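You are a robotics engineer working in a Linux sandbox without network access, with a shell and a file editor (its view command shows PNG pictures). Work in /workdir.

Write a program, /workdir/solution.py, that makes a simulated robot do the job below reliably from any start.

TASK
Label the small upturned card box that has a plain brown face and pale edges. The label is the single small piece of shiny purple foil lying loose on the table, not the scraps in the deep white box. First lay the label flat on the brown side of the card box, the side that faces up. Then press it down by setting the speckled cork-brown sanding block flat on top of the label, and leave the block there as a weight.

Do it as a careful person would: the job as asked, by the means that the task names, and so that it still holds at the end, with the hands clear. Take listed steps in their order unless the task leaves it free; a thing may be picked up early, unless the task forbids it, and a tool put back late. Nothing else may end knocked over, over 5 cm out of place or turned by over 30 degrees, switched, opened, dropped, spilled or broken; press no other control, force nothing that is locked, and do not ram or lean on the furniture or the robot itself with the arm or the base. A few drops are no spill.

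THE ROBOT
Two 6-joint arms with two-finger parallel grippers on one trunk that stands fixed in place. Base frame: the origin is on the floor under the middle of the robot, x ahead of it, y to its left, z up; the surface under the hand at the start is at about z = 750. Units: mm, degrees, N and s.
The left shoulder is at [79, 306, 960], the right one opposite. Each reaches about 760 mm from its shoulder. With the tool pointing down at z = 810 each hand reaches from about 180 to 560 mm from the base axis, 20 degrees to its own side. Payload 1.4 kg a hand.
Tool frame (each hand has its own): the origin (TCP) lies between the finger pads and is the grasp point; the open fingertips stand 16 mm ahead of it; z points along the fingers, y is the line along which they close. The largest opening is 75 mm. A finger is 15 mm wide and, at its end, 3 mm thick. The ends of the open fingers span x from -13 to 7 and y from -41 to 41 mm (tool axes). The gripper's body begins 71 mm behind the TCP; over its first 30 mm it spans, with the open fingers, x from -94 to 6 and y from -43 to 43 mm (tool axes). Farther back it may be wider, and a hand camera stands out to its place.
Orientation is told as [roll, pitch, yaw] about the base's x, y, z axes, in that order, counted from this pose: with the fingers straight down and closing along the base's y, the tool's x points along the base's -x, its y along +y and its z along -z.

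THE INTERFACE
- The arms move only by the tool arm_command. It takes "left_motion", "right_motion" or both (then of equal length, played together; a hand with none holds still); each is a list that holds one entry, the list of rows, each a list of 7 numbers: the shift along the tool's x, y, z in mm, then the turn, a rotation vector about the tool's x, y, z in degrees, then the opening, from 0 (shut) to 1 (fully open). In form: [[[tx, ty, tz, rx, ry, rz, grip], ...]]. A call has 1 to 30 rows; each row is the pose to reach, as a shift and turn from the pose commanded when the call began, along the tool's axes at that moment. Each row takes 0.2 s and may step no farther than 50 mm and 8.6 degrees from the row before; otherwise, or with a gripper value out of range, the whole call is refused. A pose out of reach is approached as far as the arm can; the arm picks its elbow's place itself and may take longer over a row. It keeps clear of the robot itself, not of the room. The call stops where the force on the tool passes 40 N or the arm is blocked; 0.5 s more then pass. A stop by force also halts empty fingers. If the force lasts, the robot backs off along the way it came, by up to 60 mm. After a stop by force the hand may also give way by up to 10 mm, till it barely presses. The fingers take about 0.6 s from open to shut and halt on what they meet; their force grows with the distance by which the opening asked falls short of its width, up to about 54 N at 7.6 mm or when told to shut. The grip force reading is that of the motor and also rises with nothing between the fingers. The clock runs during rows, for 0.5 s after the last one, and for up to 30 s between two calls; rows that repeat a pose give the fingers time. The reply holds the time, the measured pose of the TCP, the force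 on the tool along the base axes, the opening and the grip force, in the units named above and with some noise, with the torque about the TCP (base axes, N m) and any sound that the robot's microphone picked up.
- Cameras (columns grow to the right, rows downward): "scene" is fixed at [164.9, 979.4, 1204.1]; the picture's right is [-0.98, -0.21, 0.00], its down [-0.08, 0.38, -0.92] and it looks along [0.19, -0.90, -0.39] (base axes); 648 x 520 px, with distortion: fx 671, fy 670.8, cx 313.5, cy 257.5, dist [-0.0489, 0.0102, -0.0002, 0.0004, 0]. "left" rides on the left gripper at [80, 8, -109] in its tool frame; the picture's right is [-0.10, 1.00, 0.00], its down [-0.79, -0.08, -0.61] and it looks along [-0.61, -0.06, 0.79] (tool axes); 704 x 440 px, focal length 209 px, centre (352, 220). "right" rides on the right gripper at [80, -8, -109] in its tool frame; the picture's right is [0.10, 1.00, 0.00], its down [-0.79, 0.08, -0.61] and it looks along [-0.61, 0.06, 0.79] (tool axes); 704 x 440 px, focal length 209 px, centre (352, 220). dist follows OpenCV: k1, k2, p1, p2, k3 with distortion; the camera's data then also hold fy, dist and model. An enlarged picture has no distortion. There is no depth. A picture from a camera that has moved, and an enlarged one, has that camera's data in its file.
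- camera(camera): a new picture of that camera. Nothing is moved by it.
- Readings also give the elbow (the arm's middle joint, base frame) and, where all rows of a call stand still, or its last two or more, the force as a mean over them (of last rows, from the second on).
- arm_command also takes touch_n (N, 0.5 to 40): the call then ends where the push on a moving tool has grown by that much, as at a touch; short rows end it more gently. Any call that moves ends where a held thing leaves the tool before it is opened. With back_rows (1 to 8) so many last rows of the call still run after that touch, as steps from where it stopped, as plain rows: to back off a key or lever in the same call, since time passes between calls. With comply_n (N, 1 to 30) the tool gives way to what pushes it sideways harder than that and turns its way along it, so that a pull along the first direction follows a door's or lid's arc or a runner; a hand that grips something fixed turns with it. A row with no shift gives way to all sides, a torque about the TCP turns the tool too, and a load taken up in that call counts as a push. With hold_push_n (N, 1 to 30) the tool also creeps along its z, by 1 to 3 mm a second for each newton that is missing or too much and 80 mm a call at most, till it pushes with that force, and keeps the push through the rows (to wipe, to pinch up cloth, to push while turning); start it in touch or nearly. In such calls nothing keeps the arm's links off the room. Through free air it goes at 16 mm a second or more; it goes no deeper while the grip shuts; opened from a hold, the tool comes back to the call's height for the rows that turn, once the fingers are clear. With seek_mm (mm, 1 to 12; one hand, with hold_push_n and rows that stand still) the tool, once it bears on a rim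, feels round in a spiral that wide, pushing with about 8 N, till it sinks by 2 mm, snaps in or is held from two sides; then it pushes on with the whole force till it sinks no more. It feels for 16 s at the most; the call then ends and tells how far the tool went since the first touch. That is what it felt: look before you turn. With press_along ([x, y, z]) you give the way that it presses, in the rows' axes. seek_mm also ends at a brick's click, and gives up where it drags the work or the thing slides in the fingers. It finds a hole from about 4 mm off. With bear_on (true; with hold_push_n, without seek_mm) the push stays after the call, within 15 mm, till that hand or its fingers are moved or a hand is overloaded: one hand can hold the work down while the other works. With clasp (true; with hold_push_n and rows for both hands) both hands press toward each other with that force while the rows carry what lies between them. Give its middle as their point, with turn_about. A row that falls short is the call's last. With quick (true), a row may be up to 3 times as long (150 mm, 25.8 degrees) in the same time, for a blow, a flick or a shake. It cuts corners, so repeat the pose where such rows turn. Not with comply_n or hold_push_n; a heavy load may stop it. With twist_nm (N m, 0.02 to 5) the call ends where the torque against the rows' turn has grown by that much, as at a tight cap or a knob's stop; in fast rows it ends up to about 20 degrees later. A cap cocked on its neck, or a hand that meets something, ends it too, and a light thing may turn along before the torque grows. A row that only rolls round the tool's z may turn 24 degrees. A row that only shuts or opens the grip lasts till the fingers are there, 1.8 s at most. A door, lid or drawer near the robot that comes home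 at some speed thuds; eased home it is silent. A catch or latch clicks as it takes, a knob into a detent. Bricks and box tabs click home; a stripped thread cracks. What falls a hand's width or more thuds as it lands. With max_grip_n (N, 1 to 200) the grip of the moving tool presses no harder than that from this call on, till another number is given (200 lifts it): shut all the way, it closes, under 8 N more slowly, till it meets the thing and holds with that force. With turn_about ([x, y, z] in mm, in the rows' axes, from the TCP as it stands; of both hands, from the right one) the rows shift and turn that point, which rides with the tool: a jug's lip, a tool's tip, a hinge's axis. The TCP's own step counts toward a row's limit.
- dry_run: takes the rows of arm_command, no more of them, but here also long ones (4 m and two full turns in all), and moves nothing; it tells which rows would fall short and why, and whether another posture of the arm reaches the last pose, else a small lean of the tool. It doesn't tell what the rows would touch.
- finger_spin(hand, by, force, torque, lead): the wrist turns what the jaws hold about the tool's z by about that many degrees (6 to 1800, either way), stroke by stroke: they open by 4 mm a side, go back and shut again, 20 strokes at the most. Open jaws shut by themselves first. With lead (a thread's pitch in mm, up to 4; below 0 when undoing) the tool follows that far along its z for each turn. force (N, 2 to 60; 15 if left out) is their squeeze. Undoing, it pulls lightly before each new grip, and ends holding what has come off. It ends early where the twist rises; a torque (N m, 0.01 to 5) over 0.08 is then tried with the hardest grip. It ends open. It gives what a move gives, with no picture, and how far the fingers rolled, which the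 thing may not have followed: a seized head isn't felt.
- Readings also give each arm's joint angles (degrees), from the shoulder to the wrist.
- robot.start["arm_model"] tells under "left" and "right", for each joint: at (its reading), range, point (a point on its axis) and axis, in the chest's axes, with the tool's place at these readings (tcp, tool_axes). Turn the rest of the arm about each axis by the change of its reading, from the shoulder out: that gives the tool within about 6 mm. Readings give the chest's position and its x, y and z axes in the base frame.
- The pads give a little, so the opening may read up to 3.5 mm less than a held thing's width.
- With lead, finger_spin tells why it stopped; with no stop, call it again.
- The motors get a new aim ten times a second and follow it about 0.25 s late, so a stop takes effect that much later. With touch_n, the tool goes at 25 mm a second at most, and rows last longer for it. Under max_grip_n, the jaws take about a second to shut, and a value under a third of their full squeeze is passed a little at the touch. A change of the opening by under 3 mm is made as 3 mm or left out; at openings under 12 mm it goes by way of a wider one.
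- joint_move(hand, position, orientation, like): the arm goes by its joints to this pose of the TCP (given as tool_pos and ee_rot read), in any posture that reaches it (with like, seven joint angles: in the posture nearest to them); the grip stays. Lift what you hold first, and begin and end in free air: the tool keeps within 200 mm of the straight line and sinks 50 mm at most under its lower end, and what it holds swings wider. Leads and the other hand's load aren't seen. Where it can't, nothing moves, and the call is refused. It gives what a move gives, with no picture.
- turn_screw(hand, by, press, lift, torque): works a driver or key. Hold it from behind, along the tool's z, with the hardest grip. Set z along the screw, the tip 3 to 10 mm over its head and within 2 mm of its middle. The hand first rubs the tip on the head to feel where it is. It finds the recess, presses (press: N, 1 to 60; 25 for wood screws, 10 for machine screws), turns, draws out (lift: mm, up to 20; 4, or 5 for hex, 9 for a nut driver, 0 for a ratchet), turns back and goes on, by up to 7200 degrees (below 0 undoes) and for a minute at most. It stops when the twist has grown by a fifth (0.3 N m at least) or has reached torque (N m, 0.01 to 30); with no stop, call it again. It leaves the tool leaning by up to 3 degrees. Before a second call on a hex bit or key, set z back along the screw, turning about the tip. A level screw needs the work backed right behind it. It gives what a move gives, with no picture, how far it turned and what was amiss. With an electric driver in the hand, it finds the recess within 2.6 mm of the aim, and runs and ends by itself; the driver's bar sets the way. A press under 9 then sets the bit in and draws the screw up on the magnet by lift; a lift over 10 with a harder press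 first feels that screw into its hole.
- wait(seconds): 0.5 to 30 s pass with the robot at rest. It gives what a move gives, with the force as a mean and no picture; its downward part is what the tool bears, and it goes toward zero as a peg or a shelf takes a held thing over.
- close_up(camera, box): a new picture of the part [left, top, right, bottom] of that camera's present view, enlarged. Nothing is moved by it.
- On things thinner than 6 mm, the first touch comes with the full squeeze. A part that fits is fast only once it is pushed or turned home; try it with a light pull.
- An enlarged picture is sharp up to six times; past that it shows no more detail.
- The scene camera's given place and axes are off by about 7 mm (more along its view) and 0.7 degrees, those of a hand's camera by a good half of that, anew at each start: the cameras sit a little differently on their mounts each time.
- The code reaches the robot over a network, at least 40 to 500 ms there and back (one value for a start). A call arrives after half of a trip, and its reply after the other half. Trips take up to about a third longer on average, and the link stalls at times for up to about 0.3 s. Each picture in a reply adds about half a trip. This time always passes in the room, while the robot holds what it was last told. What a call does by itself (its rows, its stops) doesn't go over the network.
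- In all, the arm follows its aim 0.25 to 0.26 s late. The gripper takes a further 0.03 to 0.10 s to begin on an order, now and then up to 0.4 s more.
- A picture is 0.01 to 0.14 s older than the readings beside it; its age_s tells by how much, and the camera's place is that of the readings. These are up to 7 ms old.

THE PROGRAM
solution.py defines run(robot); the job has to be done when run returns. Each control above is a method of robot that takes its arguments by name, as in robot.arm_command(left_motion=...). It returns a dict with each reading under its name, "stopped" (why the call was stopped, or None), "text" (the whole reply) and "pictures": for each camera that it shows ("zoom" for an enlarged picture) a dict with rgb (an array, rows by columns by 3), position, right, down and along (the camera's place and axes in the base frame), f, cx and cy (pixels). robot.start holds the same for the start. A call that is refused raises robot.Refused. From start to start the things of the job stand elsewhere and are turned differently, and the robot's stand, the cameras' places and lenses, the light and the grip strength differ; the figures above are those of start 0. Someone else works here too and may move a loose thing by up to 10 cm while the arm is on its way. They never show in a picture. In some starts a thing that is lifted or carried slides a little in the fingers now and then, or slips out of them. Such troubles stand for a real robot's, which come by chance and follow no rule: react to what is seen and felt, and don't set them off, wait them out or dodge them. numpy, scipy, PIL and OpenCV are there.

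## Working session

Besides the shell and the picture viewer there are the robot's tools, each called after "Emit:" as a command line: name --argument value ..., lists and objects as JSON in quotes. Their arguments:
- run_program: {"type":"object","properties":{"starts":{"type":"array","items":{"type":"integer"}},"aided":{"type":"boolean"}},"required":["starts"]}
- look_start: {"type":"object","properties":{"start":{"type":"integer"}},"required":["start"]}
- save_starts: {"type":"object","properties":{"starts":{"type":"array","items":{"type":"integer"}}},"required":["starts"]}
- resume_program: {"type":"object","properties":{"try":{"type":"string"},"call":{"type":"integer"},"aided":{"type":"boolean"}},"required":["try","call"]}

Start 0 reads:
t: 0.0
left_tool_pos: [292.1, 383.5, 969.4]
left_ee_rot: [-0.3, -0.2, 0.2]
left_ft_force: [-0.4, -0.6, 0.3]
left_moment: [0.01, -0.04, 0.03]
left_grip_width: 74.9
left_grasp_force: 0.0
left_joint angles: [-17.1, 3.5, 0.0, 103.3, 73.1, 89.6, -16.9]
left_elbow: [95.0, 311.1, 1224.0]
right_tool_pos: [271.5, 31.8, 937.2]
right_ee_rot: [0.1, -0.4, 0.2]
right_ft_force: [-0.1, 0.5, -0.2]
right_moment: [0.03, -0.03, -0.04]
right_grip_width: 74.9
right_grasp_force: 0.1
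right_joint angles: [52.5, 33.5, 0.0, 70.9, 75.4, 90.3, 52.3]
right_elbow: [160.9, -168.9, 1180.0]
chest position: [-0.0, -0.0, 960.1]
chest axes: [[1.0, -0.0002, 0.0], [0.0002, 1.0, 0.0], [0.0, 0.0, 1.0]]
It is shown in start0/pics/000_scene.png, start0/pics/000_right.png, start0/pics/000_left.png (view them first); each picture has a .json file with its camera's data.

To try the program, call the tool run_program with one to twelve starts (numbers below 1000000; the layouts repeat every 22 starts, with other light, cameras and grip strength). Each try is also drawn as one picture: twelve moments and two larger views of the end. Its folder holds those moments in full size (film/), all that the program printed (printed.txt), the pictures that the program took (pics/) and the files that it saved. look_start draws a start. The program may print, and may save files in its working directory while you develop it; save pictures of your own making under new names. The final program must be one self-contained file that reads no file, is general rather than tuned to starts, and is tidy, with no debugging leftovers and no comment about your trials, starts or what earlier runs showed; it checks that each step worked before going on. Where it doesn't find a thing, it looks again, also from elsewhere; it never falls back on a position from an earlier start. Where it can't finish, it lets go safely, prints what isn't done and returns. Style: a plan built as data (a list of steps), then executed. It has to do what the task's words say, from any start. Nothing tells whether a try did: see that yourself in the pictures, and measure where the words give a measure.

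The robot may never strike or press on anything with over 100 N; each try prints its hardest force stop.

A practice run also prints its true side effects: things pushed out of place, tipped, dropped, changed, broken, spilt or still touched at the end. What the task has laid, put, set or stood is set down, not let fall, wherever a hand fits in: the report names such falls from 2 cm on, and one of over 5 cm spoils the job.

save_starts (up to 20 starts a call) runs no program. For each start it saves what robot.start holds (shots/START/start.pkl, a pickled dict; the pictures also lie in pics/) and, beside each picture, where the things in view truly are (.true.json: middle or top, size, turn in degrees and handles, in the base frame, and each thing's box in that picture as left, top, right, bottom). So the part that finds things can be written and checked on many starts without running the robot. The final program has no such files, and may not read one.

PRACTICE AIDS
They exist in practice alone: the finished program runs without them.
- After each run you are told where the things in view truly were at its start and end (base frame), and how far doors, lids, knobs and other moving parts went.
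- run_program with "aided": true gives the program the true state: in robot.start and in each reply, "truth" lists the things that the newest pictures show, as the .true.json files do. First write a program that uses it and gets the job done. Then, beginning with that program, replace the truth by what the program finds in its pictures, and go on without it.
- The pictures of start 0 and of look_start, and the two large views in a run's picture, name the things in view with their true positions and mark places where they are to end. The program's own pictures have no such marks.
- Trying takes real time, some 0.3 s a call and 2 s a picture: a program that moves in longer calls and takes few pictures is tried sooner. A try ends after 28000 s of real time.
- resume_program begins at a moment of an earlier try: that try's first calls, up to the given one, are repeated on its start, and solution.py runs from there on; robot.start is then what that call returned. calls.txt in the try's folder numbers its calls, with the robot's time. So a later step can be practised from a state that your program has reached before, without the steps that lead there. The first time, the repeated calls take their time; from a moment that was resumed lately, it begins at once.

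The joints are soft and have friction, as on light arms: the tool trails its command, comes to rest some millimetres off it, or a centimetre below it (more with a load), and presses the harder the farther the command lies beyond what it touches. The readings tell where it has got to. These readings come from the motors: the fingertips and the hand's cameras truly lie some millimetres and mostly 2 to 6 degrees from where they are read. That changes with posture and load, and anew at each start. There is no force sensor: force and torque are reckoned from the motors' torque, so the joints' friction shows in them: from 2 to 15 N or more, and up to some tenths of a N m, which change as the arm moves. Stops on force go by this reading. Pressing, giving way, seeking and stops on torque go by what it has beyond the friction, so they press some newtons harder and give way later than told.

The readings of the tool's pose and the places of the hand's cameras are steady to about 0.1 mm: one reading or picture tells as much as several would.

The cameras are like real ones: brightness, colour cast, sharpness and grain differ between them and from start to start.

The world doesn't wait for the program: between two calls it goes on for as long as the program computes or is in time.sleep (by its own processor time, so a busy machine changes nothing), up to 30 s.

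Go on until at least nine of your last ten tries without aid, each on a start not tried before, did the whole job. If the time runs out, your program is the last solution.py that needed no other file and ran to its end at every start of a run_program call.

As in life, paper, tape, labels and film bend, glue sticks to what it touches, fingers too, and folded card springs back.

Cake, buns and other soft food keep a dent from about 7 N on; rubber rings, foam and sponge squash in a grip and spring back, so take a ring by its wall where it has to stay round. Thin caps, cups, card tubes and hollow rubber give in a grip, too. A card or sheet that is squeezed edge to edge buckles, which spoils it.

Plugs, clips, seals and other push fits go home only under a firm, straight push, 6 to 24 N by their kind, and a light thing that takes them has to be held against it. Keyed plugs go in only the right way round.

```bash
cd /workdir; ls -laR . | head -50; cat start0/pics/*.json; nproc; python3 -V; pip list 2>/dev/null | head -50
```

```text
.:
total 16
drwxr-xr-x  4 agent agent 4096 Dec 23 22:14 .
drwxr-xr-x 22 root  root  4096 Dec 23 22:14 ..
drwxr-xr-x  2 agent agent 4096 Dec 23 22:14 pics
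drwxr-xr-x  3 agent agent 4096 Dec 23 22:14 start0

./pics:
total 8
drwxr-xr-x 2 agent agent 4096 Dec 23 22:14 .
drwxr-xr-x 4 agent agent 4096 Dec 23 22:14 ..

./start0:
total 12
drwxr-xr-x 3 agent agent 4096 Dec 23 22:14 .
drwxr-xr-x 4 agent agent 4096 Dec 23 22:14 ..
drwxr-xr-x 2 agent agent 4096 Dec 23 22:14 pics

./start0/pics:
total 1364
drwxr-xr-x 2 agent agent   4096 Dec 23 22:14 .
drwxr-xr-x 3 agent agent   4096 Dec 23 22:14 ..
-rw-r--r-- 1 agent agent    197 Jan  1  1970 000_left.json
-rw-r--r-- 1 agent agent 488975 Jan  1  1970 000_left.png
-rw-r--r-- 1 agent agent    194 Jan  1  1970 000_right.json
-rw-r--r-- 1 agent agent 464507 Jan  1  1970 000_right.png
-rw-r--r-- 1 agent agent    275 Jan  1  1970 000_scene.json
-rw-r--r-- 1 agent agent 416120 Jan  1  1970 000_scene.png
{"position": [212.3, 390.4, 1078.1], "right": [0.0943, 0.9956, -0.0046], "down": [0.7848, -0.0715, 0.6157], "along": [0.6126, -0.0616, -0.788], "f": 209.4, "cx": 352.0, "cy": 220.0, "age_s": 0.026}{"position": [191.9, 23.4, 1046.6], "right": [-0.1012, 0.9948, 0.001], "down": [0.7819, 0.0789, 0.6184], "along": [0.6151, 0.0633, -0.7859], "f": 209.4, "cx": 352.0, "cy": 220.0, "age_s": 0.029}{"position": [164.9, 979.4, 1204.1], "right": [-0.9777, -0.2102, 0.0], "down": [-0.0818, 0.3803, -0.9212], "along": [0.1936, -0.9007, -0.389], "f": 671.0, "cx": 313.5, "cy": 257.5, "fy": 670.8, "dist": [-0.0489, 0.0102, -0.0002, 0.0004, 0], "model": "radial", "age_s": 0.037}2
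Python 3.13.15
```

View /workdir/start0/pics/000_scene.png

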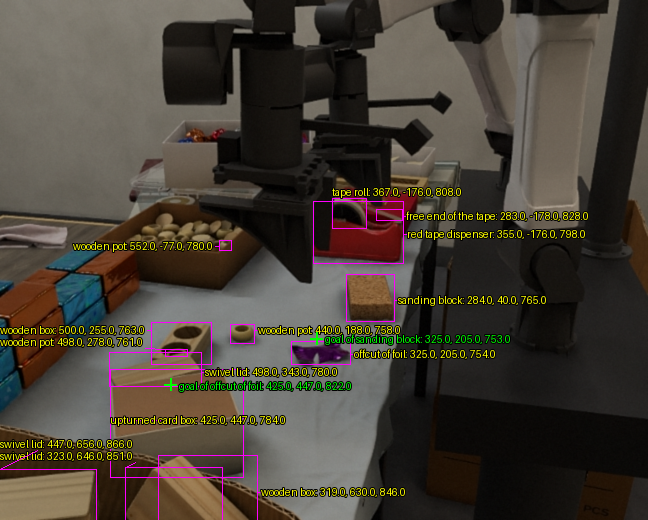

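View /workdir/start0/pics/000_right.png

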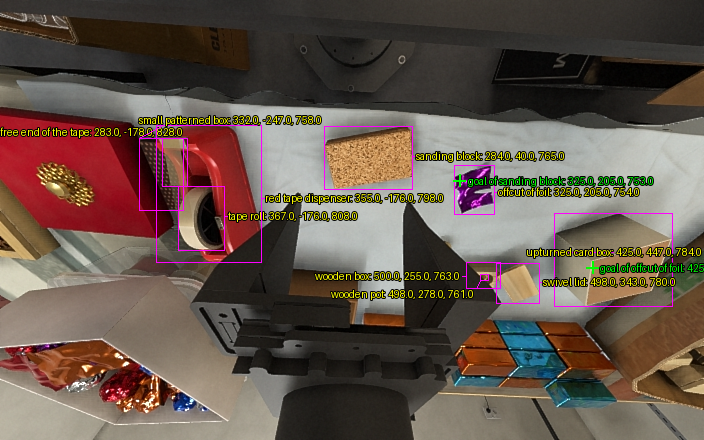

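View /workdir/start0/pics/000_left.png

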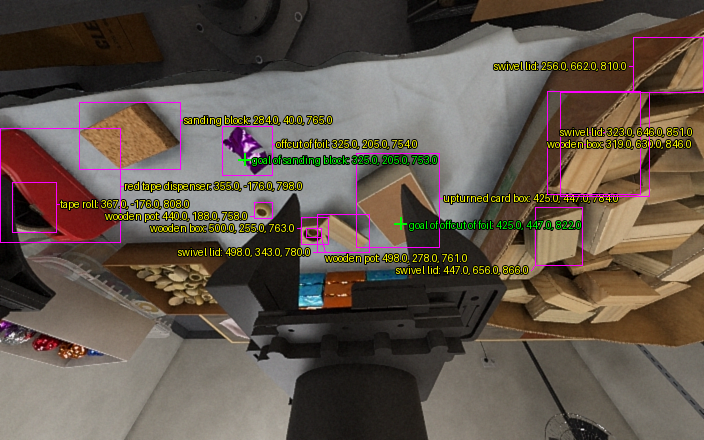

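Emit:
save_starts --starts '[0,1,2,3,4,5,6,7,8,9,10,11]'

```text
shots/0: start.pkl, pics/000_scene.true.json, pics/000_right.true.json, pics/000_left.true.json
shots/1: start.pkl, pics/000_scene.true.json, pics/000_right.true.json, pics/000_left.true.json
shots/2: start.pkl, pics/000_scene.true.json, pics/000_right.true.json, pics/000_left.true.json
shots/3: start.pkl, pics/000_scene.true.json, pics/000_right.true.json, pics/000_left.true.json
shots/4: start.pkl, pics/000_scene.true.json, pics/000_right.true.json, pics/000_left.true.json
shots/5: start.pkl, pics/000_scene.true.json, pics/000_right.true.json, pics/000_left.true.json
shots/6: start.pkl, pics/000_scene.true.json, pics/000_right.true.json, pics/000_left.true.json
shots/7: start.pkl, pics/000_scene.true.json, pics/000_right.true.json, pics/000_left.true.json
shots/8: start.pkl, pics/000_scene.true.json, pics/000_right.true.json, pics/000_left.true.json
shots/9: start.pkl, pics/000_scene.true.json, pics/000_right.true.json, pics/000_left.true.json
shots/10: start.pkl, pics/000_scene.true.json, pics/000_right.true.json, pics/000_left.true.json
shots/11: start.pkl, pics/000_scene.true.json, pics/000_right.true.json, pics/000_left.true.json
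```

```bash
cd /workdir; ls shots/0 shots/0/pics; cat shots/0/pics/000_left.true.json; echo; python3 -c "
import pickle
d=pickle.load(open('shots/0/start.pkl','rb'))
for k,v in d.items():
    if k=='pictures':
        for c,p in v.items(): print(c,{a:(b if a!='rgb' else b.shape) for a,b in p.items()})
    else: print(k,':',v)
import cv2,scipy,numpy,PIL
print(cv2.__version__,scipy.__version__,numpy.__version__)
"; python3 -c "import matplotlib"; python3 -c "import skimage"; python3 -c "import sklearn"; python3 -c "import torch"; free -g
```

```text
shots/0:
pics
start.pkl

shots/0/pics:
000_left.json
000_left.png
000_left.true.json
000_right.json
000_right.png
000_right.true.json
000_scene.json
000_scene.png
000_scene.true.json
{"time_s": 0.0, "things": [{"name": "offcut of foil", "centre": [325.0, 205.0, 754.0], "corners": [[367.0, 200.0, 756.0], [342.0, 241.0, 760.0], [283.0, 211.0, 761.0], [306.0, 169.0, 754.0]], "top_z": 761.0, "own_corners": [[283.0, 211.0, 761.0], [306.0, 169.0, 754.0], [367.0, 200.0, 756.0], [342.0, 241.0, 760.0]], "lies_open": 1.0, "box": [222, 126, 272, 175]}, {"name": "upturned card box", "centre": [425.0, 447.0, 784.0], "size": [92.0, 120.0, 69.0], "yaw": -60.0, "tilt": 0, "foot_top_z": [750.0, 819.0], "box": [356, 153, 439, 247]}, {"name": "sanding block", "centre": [284.0, 40.0, 765.0], "size": [110.0, 62.0, 30.0], "yaw": -77.0, "tilt": 0, "foot_top_z": [750.0, 780.0], "box": [79, 102, 180, 169]}, {"name": "free end of the tape", "centre": [283.0, -178.0, 828.0], "handles": [[286.0, -178.0, 829.0]], "moves": "slides", "axis": [-0.95, -0.02, -0.3], "now": 0.0, "shut_open": [0.0, 45.0]}, {"name": "tape roll", "centre": [367.0, -176.0, 808.0], "moves": "turns", "axis": [0.03, -1.0, 0.0], "pivot": [367.0, -176.0, 808.0], "now": 0.0, "shut_open":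 [0.0, 360.0], "box": [12, 182, 56, 232]}, {"name": "red tape dispenser", "centre": [355.0, -176.0, 798.0], "size": [76.0, 196.0, 97.0], "yaw": -89.0, "tilt": 0, "foot_top_z": [750.0, 847.0], "box": [0, 128, 120, 242]}, {"name": "wooden box", "centre": [319.0, 630.0, 846.0], "size": [99.0, 48.0, 26.0], "yaw": 159.0, "tilt": 72, "foot_top_z": [801.0, 891.0], "box": [547, 91, 640, 194]}, {"name": "swivel lid", "centre": [498.0, 343.0, 780.0], "handles": [[525.0, 368.0, 780.0]], "moves": "turns", "axis": [0.0, 0.0, 1.0], "pivot": [478.0, 298.0, 776.0], "now": 128.7, "shut_open": [0.0, 135.0], "box": [317, 214, 369, 252]}, {"name": "swivel lid", "centre": [323.0, 646.0, 851.0], "handles": [[291.0, 658.0, 836.0]], "moves": "turns", "axis": [0.2, 0.93, 0.31], "pivot": [370.0, 631.0, 852.0], "now": -0.0, "shut_open": [0.0, 135.0], "box": [560, 92, 649, 196]}, {"name": "wooden pot", "centre": [440.0, 188.0, 758.0], "size": [33.0, 33.0, 17.0], "yaw": -50.0, "tilt": 0, "foot_top_z": [750.0, 767.0], "box": [254, 202, 272, 218]}, {"name": "wooden pot", "centre": [498.0, 278.0, 761.0], "size": [33.0, 33.0, 17.0], "yaw": -80.0, "tilt": 0, "foot_top_z": [752.0, 769.0], "box": [306, 228, 321, 237]}, {"name": "wooden box", "centre": [500.0, 255.0, 763.0], "size": [99.0, 48.0, 26.0], "yaw": -86.0, "tilt": 0, "foot_top_z": [750.0, 776.0], "box": [301, 217, 328, 244]}, {"name": "swivel lid", "centre": [256.0, 662.0, 810.0], "handles": [[246.0, 663.0, 846.0]], "moves": "turns", "axis": [-0.07, -1.0, 0.03], "pivot": [286.0, 662.0, 772.0], "now": -0.0, "shut_open": [0.0, 135.0], "box": [633, 37, 703, 92]}, {"name": "small patterned box", "centre": [332.0, -247.0, 758.0], "size": [46.0, 105.0, 16.0], "yaw": -92.0, "tilt": 0, "foot_top_z": [750.0, 766.0]}, {"name": "swivel lid", "centre": [447.0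, 656.0, 866.0], "handles": [[412.0, 641.0, 866.0]], "moves": "turns", "axis": [0.0, 0.0, 1.0], "pivot": [480.0, 691.0, 862.0], "now": -0.0, "shut_open": [0.0, 135.0], "box": [535, 207, 582, 265]}, {"name": "wooden pot", "centre": [552.0, -77.0, 780.0], "size": [33.0, 33.0, 17.0], "yaw": -95.0, "tilt": 5, "foot_top_z": [770.0, 791.0]}]}
stopped : None
text : t: 0.0
left_tool_pos: [292.1, 383.5, 969.4]
left_ee_rot: [-0.3, -0.2, 0.2]
left_ft_force: [-0.4, -0.6, 0.3]
left_moment: [0.01, -0.04, 0.03]
left_grip_width: 74.9
left_grasp_force: 0.0
left_joint angles: [-17.1, 3.5, 0.0, 103.3, 73.1, 89.6, -16.9]
left_elbow: [95.0, 311.1, 1224.0]
right_tool_pos: [271.5, 31.8, 937.2]
right_ee_rot: [0.1, -0.4, 0.2]
right_ft_force: [-0.1, 0.5, -0.2]
right_moment: [0.03, -0.03, -0.04]
right_grip_width: 74.9
right_grasp_force: 0.1
right_joint angles: [52.5, 33.5, 0.0, 70.9, 75.4, 90.3, 52.3]
right_elbow: [160.9, -168.9, 1180.0]
chest position: [-0.0, -0.0, 960.1]
chest axes: [[1.0, -0.0002, 0.0], [0.0002, 1.0, 0.0], [0.0, 0.0, 1.0]]
t : 0.0
left_tool_pos : [292.1, 383.5, 969.4]
left_ee_rot : [-0.3, -0.2, 0.2]
left_ft_force : [-0.4, -0.6, 0.3]
left_moment : [0.01, -0.04, 0.03]
left_grip_width : 74.9
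left_grasp_force : 0.0
left_joint angles : [-17.1, 3.5, 0.0, 103.3, 73.1, 89.6, -16.9]
left_elbow : [95.0, 311.1, 1224.0]
right_tool_pos : [271.5, 31.8, 937.2]
right_ee_rot : [0.1, -0.4, 0.2]
right_ft_force : [-0.1, 0.5, -0.2]
right_moment : [0.03, -0.03, -0.04]
right_grip_width : 74.9
right_grasp_force : 0.1
right_joint angles : [52.5, 33.5, 0.0, 70.9, 75.4, 90.3, 52.3]
right_elbow : [160.9, -168.9, 1180.0]
chest position : [-0.0, -0.0, 960.1]
chest axes : [[1.0, -0.0002, 0.0], [0.0002, 1.0, 0.0], [0.0, 0.0, 1.0]]
scene {'position': array([ 164.9,  979.4, 1204.1]), 'right': array([-0.9777, -0.2102,  0.    ]), 'down': array([-0.0818,  0.3803, -0.9212]), 'along': array([ 0.1936, -0.9007, -0.389 ]), 'f': 671.0, 'cx': 313.5, 'cy': 257.5, 'fy': 670.8, 'dist': array([-0.0489,  0.0102, -0.0002,  0.0004,  0.    ]), 'model': 'radial', 'age_s': 0.037, 'rgb': (520, 648, 3)}
right {'position': array([ 191.9,   23.4, 1046.6]), 'right': array([-0.1012,  0.9948,  0.001 ]), 'down': array([0.7819, 0.0789, 0.6184]), 'along': array([ 0.6151,  0.0633, -0.7859]), 'f': 209.4, 'cx': 352.0, 'cy': 220.0, 'age_s': 0.029, 'rgb': (440, 704, 3)}
left {'position': array([ 212.3,  390.4, 1078.1]), 'right': array([ 0.0943,  0.9956, -0.0046]), 'down': array([ 0.7848, -0.0715,  0.6157]), 'along': array([ 0.6126, -0.0616, -0.788 ]), 'f': 209.4, 'cx': 352.0, 'cy': 220.0, 'age_s': 0.026, 'rgb': (440, 704, 3)}
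arm_model : {'left': {'at': [-17.07, 3.51, 0.0, 103.3, 73.1, 89.65, -16.9], 'range': [[-148.0, 173.0], [-88.0, 118.0], [0.0, 0.0], [2.0, 175.0], [-88.0, 88.0], [2.0, 178.0], [-118.0, 118.0]], 'point': [[60.0, 300.0, -40.9], [79.1, 305.8, 0.0], [79.1, 305.8, 0.0], [94.6, 310.6, 263.5], [335.4, 384.5, 250.1], [373.2, 396.2, 176.1], [335.6, 384.4, 140.8]], 'axis': [[0.0, 0.0, -1.0], [-0.2935, 0.956, 0.0], [0.0, 0.0, 0.0], [-0.2935, 0.956, 0.0], [-0.2935, 0.956, 0.0], [0.956, 0.2935, 0.0016], [-0.0034, 0.0054, 1.0]], 'slides': [False, False, False, False, False, False, False], 'tcp': [292.0, 383.6, 9.6], 'tool_axes': [[-1.0, -0.0029, -0.0033], [-0.0029, 1.0, -0.0054], [0.0034, -0.0054, -1.0]]}, 'right': {'at': [52.52, 33.45, 0.0, 70.88, 75.36, 90.27, 52.32], 'range': [[-148.0, 173.0], [-88.0, 118.0], [0.0, 0.0], [2.0, 175.0], [-88.0, 88.0], [2.0, 178.0], [-118.0, 118.0]], 'point': [[60.0, -300.0, -40.9], [72.1, -284.1, 0.0], [72.1, -284.1, 0.0], [160.7, -168.6, 220.3], [314.2, 31.5, 217.8], [338.5, 63.2, 144.0], [314.7, 31.9, 108.5]], 'axis': [[0.0, 0.0, 1.0], [-0.7936, 0.6085, 0.0], [0.0, 0.0, 0.0], [-0.7936, 0.6085, 0.0], [-0.7936, 0.6085, 0.0], [-0.6085, -0.7936, -0.0055], [0.0071, 0.0015, -1.0]], 'slides': [False, False, False, False, False, False, False], 'tcp': [271.6, 31.9, -22.8], 'tool_axes': [[-1.0, -0.0034, -0.0071], [-0.0035, 1.0, 0.0015], [0.0071, 0.0015, -1.0]]}}
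4.12.0 1.16.1 2.3.5
               total        used        free      shared  buff/cache   available
Mem:               3           0           3           0           0           3
Swap:              0           0           0Traceback (most recent call last):
  File "<string>", line 1, in <module>
    import matplotlib
ModuleNotFoundError: No module named 'matplotlib'
Traceback (most recent call last):
  File "<string>", line 1, in <module>
    import skimage
ModuleNotFoundError: No module named 'skimage'
Traceback (most recent call last):
  File "<string>", line 1, in <module>
    import sklearn
ModuleNotFoundError: No module named 'sklearn'
Traceback (most recent call last):
  File "<string>", line 1, in <module>
    import torch
ModuleNotFoundError: No module named 'torch'
```

Emit:
save_starts --starts '[12,13,14,15,16,17,18,19,20,21]'

```text
shots/12: start.pkl, pics/000_scene.true.json, pics/000_right.true.json, pics/000_left.true.json
shots/13: start.pkl, pics/000_scene.true.json, pics/000_right.true.json, pics/000_left.true.json
shots/14: start.pkl, pics/000_scene.true.json, pics/000_right.true.json, pics/000_left.true.json
shots/15: start.pkl, pics/000_scene.true.json, pics/000_right.true.json, pics/000_left.true.json
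shots/16: start.pkl, pics/000_scene.true.json, pics/000_right.true.json, pics/000_left.true.json
shots/17: start.pkl, pics/000_scene.true.json, pics/000_right.true.json, pics/000_left.true.json
shots/18: start.pkl, pics/000_scene.true.json, pics/000_right.true.json, pics/000_left.true.json
shots/19: start.pkl, pics/000_scene.true.json, pics/000_right.true.json, pics/000_left.true.json
shots/20: start.pkl, pics/000_scene.true.json, pics/000_right.true.json, pics/000_left.true.json
shots/21: start.pkl, pics/000_scene.true.json, pics/000_right.true.json, pics/000_left.true.json
```

```bash
cd /workdir; mkdir -p tools view; cat > tools/overview.py <<'E'
import pickle, json, numpy as np, cv2, sys, glob
def truth(s):
    T={}
    for c in ('scene','left','right'):
        for t in json.load(open(f'shots/{s}/pics/000_{c}.true.json'))['things']:
            if t['name'] in('offcut of foil','upturned card box','sanding block'):
                T.setdefault(t['name'],dict(t)); T[t['name']].setdefault('cams',{})[c]=t.get('box')
    return T
if __name__=='__main__':
  for s in range(22):
    d=pickle.load(open(f'shots/{s}/start.pkl','rb'))
    T=truth(s)
    print(s,'L',d['left_tool_pos'],d['left_ee_rot'],'R',d['right_tool_pos'],'chest',d['chest position'],'scene',d['pictures']['scene']['position'], d['pictures']['scene']['rgb'].shape, d['pictures']['left']['rgb'].shape, d['pictures']['left']['f'])
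    for n,t in T.items():
        print('    ',n,t['centre'],t.get('size'),t.get('yaw'),t.get('foot_top_z'),t.get('corners'),t.get('top_z'),[c for c in t['cams'] if t['cams'][c]])
E
python3 tools/overview.py
```

```text
0 L [292.1, 383.5, 969.4] [-0.3, -0.2, 0.2] R [271.5, 31.8, 937.2] chest [-0.0, -0.0, 960.1] scene [ 164.9  979.4 1204.1] (520, 648, 3) (440, 704, 3) 209.4
     offcut of foil [325.0, 205.0, 754.0] None None None [[367.0, 200.0, 756.0], [342.0, 241.0, 760.0], [283.0, 211.0, 761.0], [306.0, 169.0, 754.0]] 761.0 ['scene', 'left', 'right']
     upturned card box [425.0, 447.0, 784.0] [92.0, 120.0, 69.0] -60.0 [750.0, 819.0] None None ['scene', 'left', 'right']
     sanding block [284.0, 40.0, 765.0] [110.0, 62.0, 30.0] -77.0 [750.0, 780.0] None None ['scene', 'left', 'right']
1 L [304.6, 133.8, 998.7] [-0.5, 0.0, -0.3] R [298.6, -148.1, 989.1] chest [-0.0, -0.0, 959.9] scene [ 957.5  114.9 1214.8] (520, 648, 3) (440, 704, 3) 209.4
     offcut of foil [325.0, -45.0, 754.0] None None None [[367.0, -50.0, 756.0], [342.0, -9.0, 760.0], [283.0, -39.0, 761.0], [306.0, -81.0, 754.0]] 761.0 ['scene', 'left', 'right']
     upturned card box [336.0, 166.0, 784.0] [92.0, 120.0, 69.0] 174.0 [750.0, 819.0] None None ['scene', 'left', 'right']
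     sanding block [395.0, -168.0, 765.0] [110.0, 62.0, 30.0] 115.0 [750.0, 780.0] None None ['scene', 'left', 'right']
2 L [310.8, 338.8, 985.7] [-0.1, -0.1, -0.5] R [271.1, -19.9, 981.1] chest [0.0, -0.2, 960.2] scene [1053.6  136.8 1160. ] (520, 648, 3) (440, 704, 3) 209.4
     offcut of foil [375.0, 155.0, 754.0] None None None [[417.0, 150.0, 756.0], [392.0, 191.0, 760.0], [333.0, 161.0, 761.0], [356.0, 119.0, 754.0]] 761.0 ['scene', 'left', 'right']
     upturned card box [433.0, 331.0, 784.0] [92.0, 120.0, 69.0] 101.0 [750.0, 819.0] None None ['scene', 'left', 'right']
     sanding block [450.0, -41.0, 765.0] [110.0, 62.0, 30.0] -135.0 [750.0, 780.0] None None ['scene', 'left', 'right']
3 L [393.2, 342.5, 937.1] [-0.4, -0.5, -0.7] R [273.4, -12.3, 936.3] chest [-0.1, -0.1, 960.1] scene [ 208.4  907.4 1117.5] (520, 648, 3) (440, 704, 3) 209.4
     offcut of foil [425.0, 105.0, 754.0] None None None [[467.0, 100.0, 756.0], [442.0, 141.0, 760.0], [383.0, 111.0, 761.0], [406.0, 69.0, 754.0]] 761.0 ['scene', 'left', 'right']
     upturned card box [443.0, 364.0, 784.0] [92.0, 120.0, 69.0] 34.0 [750.0, 819.0] None None ['scene', 'left', 'right']
     sanding block [474.0, -93.0, 765.0] [110.0, 62.0, 30.0] -74.0 [750.0, 780.0] None None ['scene', 'left', 'right']
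4 L [279.7, 184.9, 1011.3] [0.4, -0.3, 0.1] R [367.0, -144.5, 936.6] chest [-0.1, 0.1, 960.0] scene [ 961.3   40.6 1093.7] (520, 648, 3) (440, 704, 3) 209.4
     offcut of foil [325.0, 5.0, 754.0] None None None [[367.0, 0.0, 756.0], [342.0, 41.0, 760.0], [283.0, 11.0, 761.0], [306.0, -31.0, 754.0]] 761.0 ['scene', 'left', 'right']
     upturned card box [363.0, 238.0, 784.0] [92.0, 120.0, 69.0] 142.0 [750.0, 819.0] None None ['scene', 'left', 'right']
     sanding block [276.0, -87.0, 765.0] [110.0, 62.0, 30.0] -80.0 [750.0, 780.0] None None ['scene', 'left', 'right']
5 L [331.2, 211.9, 936.0] [0.5, 0.5, -0.1] R [320.8, -97.3, 937.4] chest [0.0, -0.1, 960.1] scene [ -47.8  759.3 1170.3] (520, 648, 3) (440, 704, 3) 209.4
     offcut of foil [275.0, 5.0, 754.0] None None None [[317.0, 0.0, 756.0], [292.0, 41.0, 760.0], [233.0, 11.0, 761.0], [256.0, -31.0, 754.0]] 761.0 ['scene', 'left', 'right']
     upturned card box [261.0, 242.0, 784.0] [92.0, 120.0, 69.0] -111.0 [750.0, 819.0] None None ['scene', 'left', 'right']
     sanding block [366.0, -82.0, 765.0] [110.0, 62.0, 30.0] 2.0 [750.0, 780.0] None None ['scene', 'left', 'right']
6 L [328.6, 217.4, 985.2] [-0.5, 0.0, 0.0] R [268.3, -54.1, 964.5] chest [0.1, -0.1, 959.9] scene [ 941.2   91.1 1177.7] (520, 648, 3) (440, 704, 3) 209.4
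     offcut of foil [375.0, 55.0, 754.0] None None None [[417.0, 50.0, 756.0], [392.0, 91.0, 760.0], [333.0, 61.0, 761.0], [356.0, 19.0, 754.0]] 761.0 ['scene', 'left', 'right']
     upturned card box [331.0, 193.0, 784.0] [92.0, 120.0, 69.0] -100.0 [750.0, 819.0] None None ['scene', 'left', 'right']
     sanding block [356.0, -131.0, 765.0] [110.0, 62.0, 30.0] -11.0 [750.0, 780.0] None None ['scene', 'left', 'right']
7 L [297.9, 465.7, 936.6] [0.4, 0.0, 0.3] R [271.4, 14.3, 937.4] chest [-0.0, -0.1, 960.0] scene [ 980.5  117.2 1196.7] (520, 648, 3) (440, 704, 3) 209.4
     offcut of foil [325.0, 205.0, 754.0] None None None [[367.0, 200.0, 756.0], [342.0, 241.0, 760.0], [283.0, 211.0, 761.0], [306.0, 169.0, 754.0]] 761.0 ['scene', 'left', 'right']
     upturned card box [301.0, 296.0, 784.0] [92.0, 120.0, 69.0] -75.0 [750.0, 819.0] None None ['scene', 'left', 'right']
     sanding block [433.0, 61.0, 765.0] [110.0, 62.0, 30.0] -20.0 [750.0, 780.0] None None ['scene', 'left', 'right']
8 L [287.0, 275.3, 995.7] [0.4, -0.9, 0.2] R [270.3, 33.8, 937.5] chest [0.2, 0.0, 959.9] scene [ 862.6  599.6 1173.7] (520, 648, 3) (440, 704, 3) 209.4
     offcut of foil [425.0, 205.0, 754.0] None None None [[467.0, 200.0, 756.0], [442.0, 241.0, 760.0], [383.0, 211.0, 761.0], [406.0, 169.0, 754.0]] 761.0 ['scene', 'left', 'right']
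     upturned card box [437.0, 332.0, 784.0] [92.0, 120.0, 69.0] -3.0 [750.0, 819.0] None None ['scene', 'left', 'right']
     sanding block [432.0, 104.0, 765.0] [110.0, 62.0, 30.0] 85.0 [750.0, 780.0] None None ['scene', 'left', 'right']
9 L [307.7, 452.0, 936.6] [0.4, 0.0, 0.2] R [270.5, 28.9, 936.8] chest [0.0, -0.1, 959.8] scene [ 985.2  228.1 1160.1] (520, 648, 3) (440, 704, 3) 209.4
     offcut of foil [325.0, 205.0, 754.0] None None None [[367.0, 200.0, 756.0], [342.0, 241.0, 760.0], [283.0, 211.0, 761.0], [306.0, 169.0, 754.0]] 761.0 ['scene', 'left', 'right']
     upturned card box [356.0, 365.0, 784.0] [92.0, 120.0, 69.0] 0.0 [750.0, 819.0] None None ['scene', 'left', 'right']
     sanding block [440.0, 97.0, 765.0] [110.0, 62.0, 30.0] 10.0 [750.0, 780.0] None None ['scene', 'left', 'right']
10 L [278.2, 308.4, 956.2] [-0.4, 0.0, -0.5] R [271.3, 31.6, 936.4] chest [-0.1, 0.1, 960.0] scene [ 772.1 -355.8 1059.4] (520, 648, 3) (440, 704, 3) 209.4
     offcut of foil [325.0, 205.0, 754.0] None None None [[367.0, 200.0, 756.0], [342.0, 241.0, 760.0], [283.0, 211.0, 761.0], [306.0, 169.0, 754.0]] 761.0 ['scene', 'left', 'right']
     upturned card box [387.0, 345.0, 784.0] [92.0, 120.0, 69.0] -107.0 [750.0, 819.0] None None ['scene', 'left', 'right']
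     sanding block [343.0, 82.0, 765.0] [110.0, 62.0, 30.0] 80.0 [750.0, 780.0] None None ['scene', 'left', 'right']
11 L [342.6, 193.9, 936.0] [-0.3, 0.1, -0.1] R [269.7, -33.9, 937.0] chest [0.0, -0.0, 960.0] scene [ 534.5 -611.8 1146.2] (520, 648, 3) (440, 704, 3) 209.4
     offcut of foil [375.0, 55.0, 754.0] None None None [[417.0, 50.0, 756.0], [392.0, 91.0, 760.0], [333.0, 61.0, 761.0], [356.0, 19.0, 754.0]] 761.0 ['scene', 'left', 'right']
     upturned card box [323.0, 273.0, 784.0] [92.0, 120.0, 69.0] -3.0 [750.0, 819.0] None None ['scene', 'left', 'right']
     sanding block [416.0, -98.0, 765.0] [110.0, 62.0, 30.0] -73.0 [750.0, 780.0] None None ['scene', 'left', 'right']
12 L [344.6, 193.1, 936.2] [0.3, -0.2, -0.2] R [263.3, -68.0, 1007.4] chest [0.1, 0.0, 960.1] scene [ 861.4 -329.7 1070.4] (520, 648, 3) (440, 704, 3) 209.4
     offcut of foil [275.0, 55.0, 754.0] None None None [[317.0, 50.0, 756.0], [292.0, 91.0, 760.0], [233.0, 61.0, 761.0], [256.0, 19.0, 754.0]] 761.0 ['scene', 'left', 'right']
     upturned card box [264.0, 207.0, 784.0] [92.0, 120.0, 69.0] 153.0 [750.0, 819.0] None None ['scene', 'left', 'right']
     sanding block [400.0, -86.0, 765.0] [110.0, 62.0, 30.0] 89.0 [750.0, 780.0] None None ['scene', 'left', 'right']
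13 L [313.6, 240.5, 1006.5] [0.2, -0.2, -0.1] R [323.2, -79.2, 937.3] chest [-0.1, -0.1, 960.1] scene [  77.3 -660.2 1028.6] (520, 648, 3) (440, 704, 3) 209.4
     offcut of foil [275.0, 55.0, 754.0] None None None [[317.0, 50.0, 756.0], [292.0, 91.0, 760.0], [233.0, 61.0, 761.0], [256.0, 19.0, 754.0]] 761.0 ['scene', 'left', 'right']
     upturned card box [259.0, 253.0, 784.0] [92.0, 120.0, 69.0] -83.0 [750.0, 819.0] None None ['scene', 'left', 'right']
     sanding block [325.0, -83.0, 765.0] [110.0, 62.0, 30.0] 34.0 [750.0, 780.0] None None ['scene', 'left', 'right']
14 L [298.4, 257.3, 1022.7] [-0.1, 0.1, 0.0] R [273.3, 1.6, 936.4] chest [-0.1, 0.0, 960.1] scene [ 940.9  103.3 1083.7] (520, 648, 3) (440, 704, 3) 209.4
     offcut of foil [375.0, 155.0, 754.0] None None None [[417.0, 150.0, 756.0], [392.0, 191.0, 760.0], [333.0, 161.0, 761.0], [356.0, 119.0, 754.0]] 761.0 ['scene', 'left', 'right']
     upturned card box [335.0, 264.0, 784.0] [92.0, 120.0, 69.0] 93.0 [750.0, 819.0] None None ['scene', 'left', 'right']
     sanding block [349.0, -8.0, 765.0] [110.0, 62.0, 30.0] -86.0 [750.0, 780.0] None None ['scene', 'left', 'right']
15 L [278.4, 312.4, 1010.7] [-0.3, -0.1, -0.5] R [272.5, 14.3, 958.7] chest [-0.0, 0.2, 960.0] scene [1010.3  475.6 1134.3] (520, 648, 3) (440, 704, 3) 209.4
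     offcut of foil [375.0, 155.0, 754.0] None None None [[417.0, 150.0, 756.0], [392.0, 191.0, 760.0], [333.0, 161.0, 761.0], [356.0, 119.0, 754.0]] 761.0 ['scene', 'left', 'right']
     upturned card box [423.0, 387.0, 784.0] [92.0, 120.0, 69.0] -43.0 [750.0, 819.0] None None ['scene', 'left', 'right']
     sanding block [447.0, -29.0, 765.0] [110.0, 62.0, 30.0] 63.0 [750.0, 780.0] None None ['scene', 'left', 'right']
16 L [286.7, 167.9, 1010.7] [0.0, 0.6, -0.1] R [323.1, -79.7, 936.8] chest [0.0, -0.0, 960.0] scene [1007.3 -246.4 1145.5] (520, 648, 3) (440, 704, 3) 209.4
     offcut of foil [375.0, 55.0, 754.0] None None None [[417.0, 50.0, 756.0], [392.0, 91.0, 760.0], [333.0, 61.0, 761.0], [356.0, 19.0, 754.0]] 761.0 ['scene', 'left', 'right']
     upturned card box [416.0, 275.0, 784.0] [92.0, 120.0, 69.0] -45.0 [750.0, 819.0] None None ['scene', 'left', 'right']
     sanding block [457.0, -143.0, 765.0] [110.0, 62.0, 30.0] 174.0 [750.0, 780.0] None None ['scene', 'left', 'right']
17 L [309.2, 248.6, 993.1] [0.1, -0.7, 0.0] R [324.0, -76.5, 937.1] chest [-0.1, -0.0, 960.0] scene [   8.2  818.8 1158. ] (520, 648, 3) (440, 704, 3) 209.4
     offcut of foil [275.0, 55.0, 754.0] None None None [[317.0, 50.0, 756.0], [292.0, 91.0, 760.0], [233.0, 61.0, 761.0], [256.0, 19.0, 754.0]] 761.0 ['scene', 'left', 'right']
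     upturned card box [328.0, 301.0, 784.0] [92.0, 120.0, 69.0] -58.0 [750.0, 819.0] None None ['scene', 'left', 'right']
     sanding block [276.0, -132.0, 765.0] [110.0, 62.0, 30.0] -101.0 [750.0, 780.0] None None ['scene', 'left', 'right']
18 L [297.5, 461.8, 936.3] [0.4, 0.1, 0.2] R [273.1, 3.9, 936.6] chest [-0.1, 0.1, 960.1] scene [1021.3  239.8 1157.6] (520, 648, 3) (440, 704, 3) 209.4
     offcut of foil [325.0, 205.0, 754.0] None None None [[367.0, 200.0, 756.0], [342.0, 241.0, 760.0], [283.0, 211.0, 761.0], [306.0, 169.0, 754.0]] 761.0 ['scene', 'left', 'right']
     upturned card box [379.0, 444.0, 784.0] [92.0, 120.0, 69.0] -35.0 [750.0, 819.0] None None ['scene', 'left', 'right']
     sanding block [382.0, 64.0, 765.0] [110.0, 62.0, 30.0] 40.0 [750.0, 780.0] None None ['scene', 'left', 'right']
19 L [310.7, 377.5, 936.9] [0.3, -0.1, -0.5] R [271.4, -14.4, 936.5] chest [0.1, 0.0, 960.0] scene [1396.9  405.1 1202.8] (520, 648, 3) (440, 704, 3) 209.4
     offcut of foil [375.0, 155.0, 754.0] None None None [[417.0, 150.0, 756.0], [392.0, 191.0, 760.0], [333.0, 161.0, 761.0], [356.0, 119.0, 754.0]] 761.0 ['scene', 'left', 'right']
     upturned card box [401.0, 424.0, 784.0] [92.0, 120.0, 69.0] 161.0 [750.0, 819.0] None None ['scene', 'left', 'right']
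     sanding block [327.0, -25.0, 765.0] [110.0, 62.0, 30.0] 159.0 [750.0, 780.0] None None ['scene', 'left', 'right']
20 L [267.7, 389.1, 997.1] [0.6, -0.4, 0.0] R [270.7, 25.3, 937.2] chest [0.0, 0.1, 959.8] scene [1253.4  -40.4 1326.5] (520, 648, 3) (440, 704, 3) 209.4
     offcut of foil [325.0, 305.0, 754.0] None None None [[367.0, 300.0, 756.0], [342.0, 341.0, 760.0], [283.0, 311.0, 761.0], [306.0, 269.0, 754.0]] 761.0 ['scene', 'left', 'right']
     upturned card box [306.0, 496.0, 784.0] [92.0, 120.0, 69.0] 125.0 [750.0, 819.0] None None ['scene', 'left', 'right']
     sanding block [352.0, 165.0, 765.0] [110.0, 62.0, 30.0] -14.0 [750.0, 780.0] None None ['scene', 'left', 'right']
21 L [336.0, 335.7, 987.2] [0.4, -0.5, 0.1] R [270.5, 31.3, 937.3] chest [0.1, 0.0, 960.1] scene [1021.8  -24.7 1154.8] (520, 648, 3) (440, 704, 3) 209.4
     offcut of foil [375.0, 155.0, 754.0] None None None [[417.0, 150.0, 756.0], [392.0, 191.0, 760.0], [333.0, 161.0, 761.0], [356.0, 119.0, 754.0]] 761.0 ['scene', 'left', 'right']
     upturned card box [429.0, 419.0, 784.0] [92.0, 120.0, 69.0] 81.0 [750.0, 819.0] None None ['scene', 'left', 'right']
     sanding block [446.0, 11.0, 765.0] [110.0, 62.0, 30.0] 165.0 [750.0, 780.0] None None ['scene', 'left', 'right']
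```

```bash
cd /workdir; cat > tools/sheet.py <<'E'
import pickle, numpy as np, cv2, sys
def sheet(starts, cams, out, scale=0.66):
    rows=[]
    for s in starts:
        d=pickle.load(open(f'shots/{s}/start.pkl','rb'))
        ims=[]
        for c in cams:
            im=d['pictures'][c]['rgb'][:,:,::-1].copy()
            im=cv2.resize(im,None,fx=440/im.shape[0],fy=440/im.shape[0],interpolation=cv2.INTER_AREA)
            cv2.putText(im,f'{s} {c}',(5,20),0,0.7,(0,255,255),2)
            ims.append(im)
        rows.append(np.hstack(ims))
    cv2.imwrite(out,cv2.resize(np.vstack(rows),None,fx=scale,fy=scale,interpolation=cv2.INTER_AREA))
if __name__=='__main__':
    sheet([0,1,2,3],['scene','right','left'],'view/a.png',0.9)
    sheet([4,5,6,7],['scene','right','left'],'view/b.png',0.9)
E
python3 tools/sheet.py
```

```text
(no output)
```

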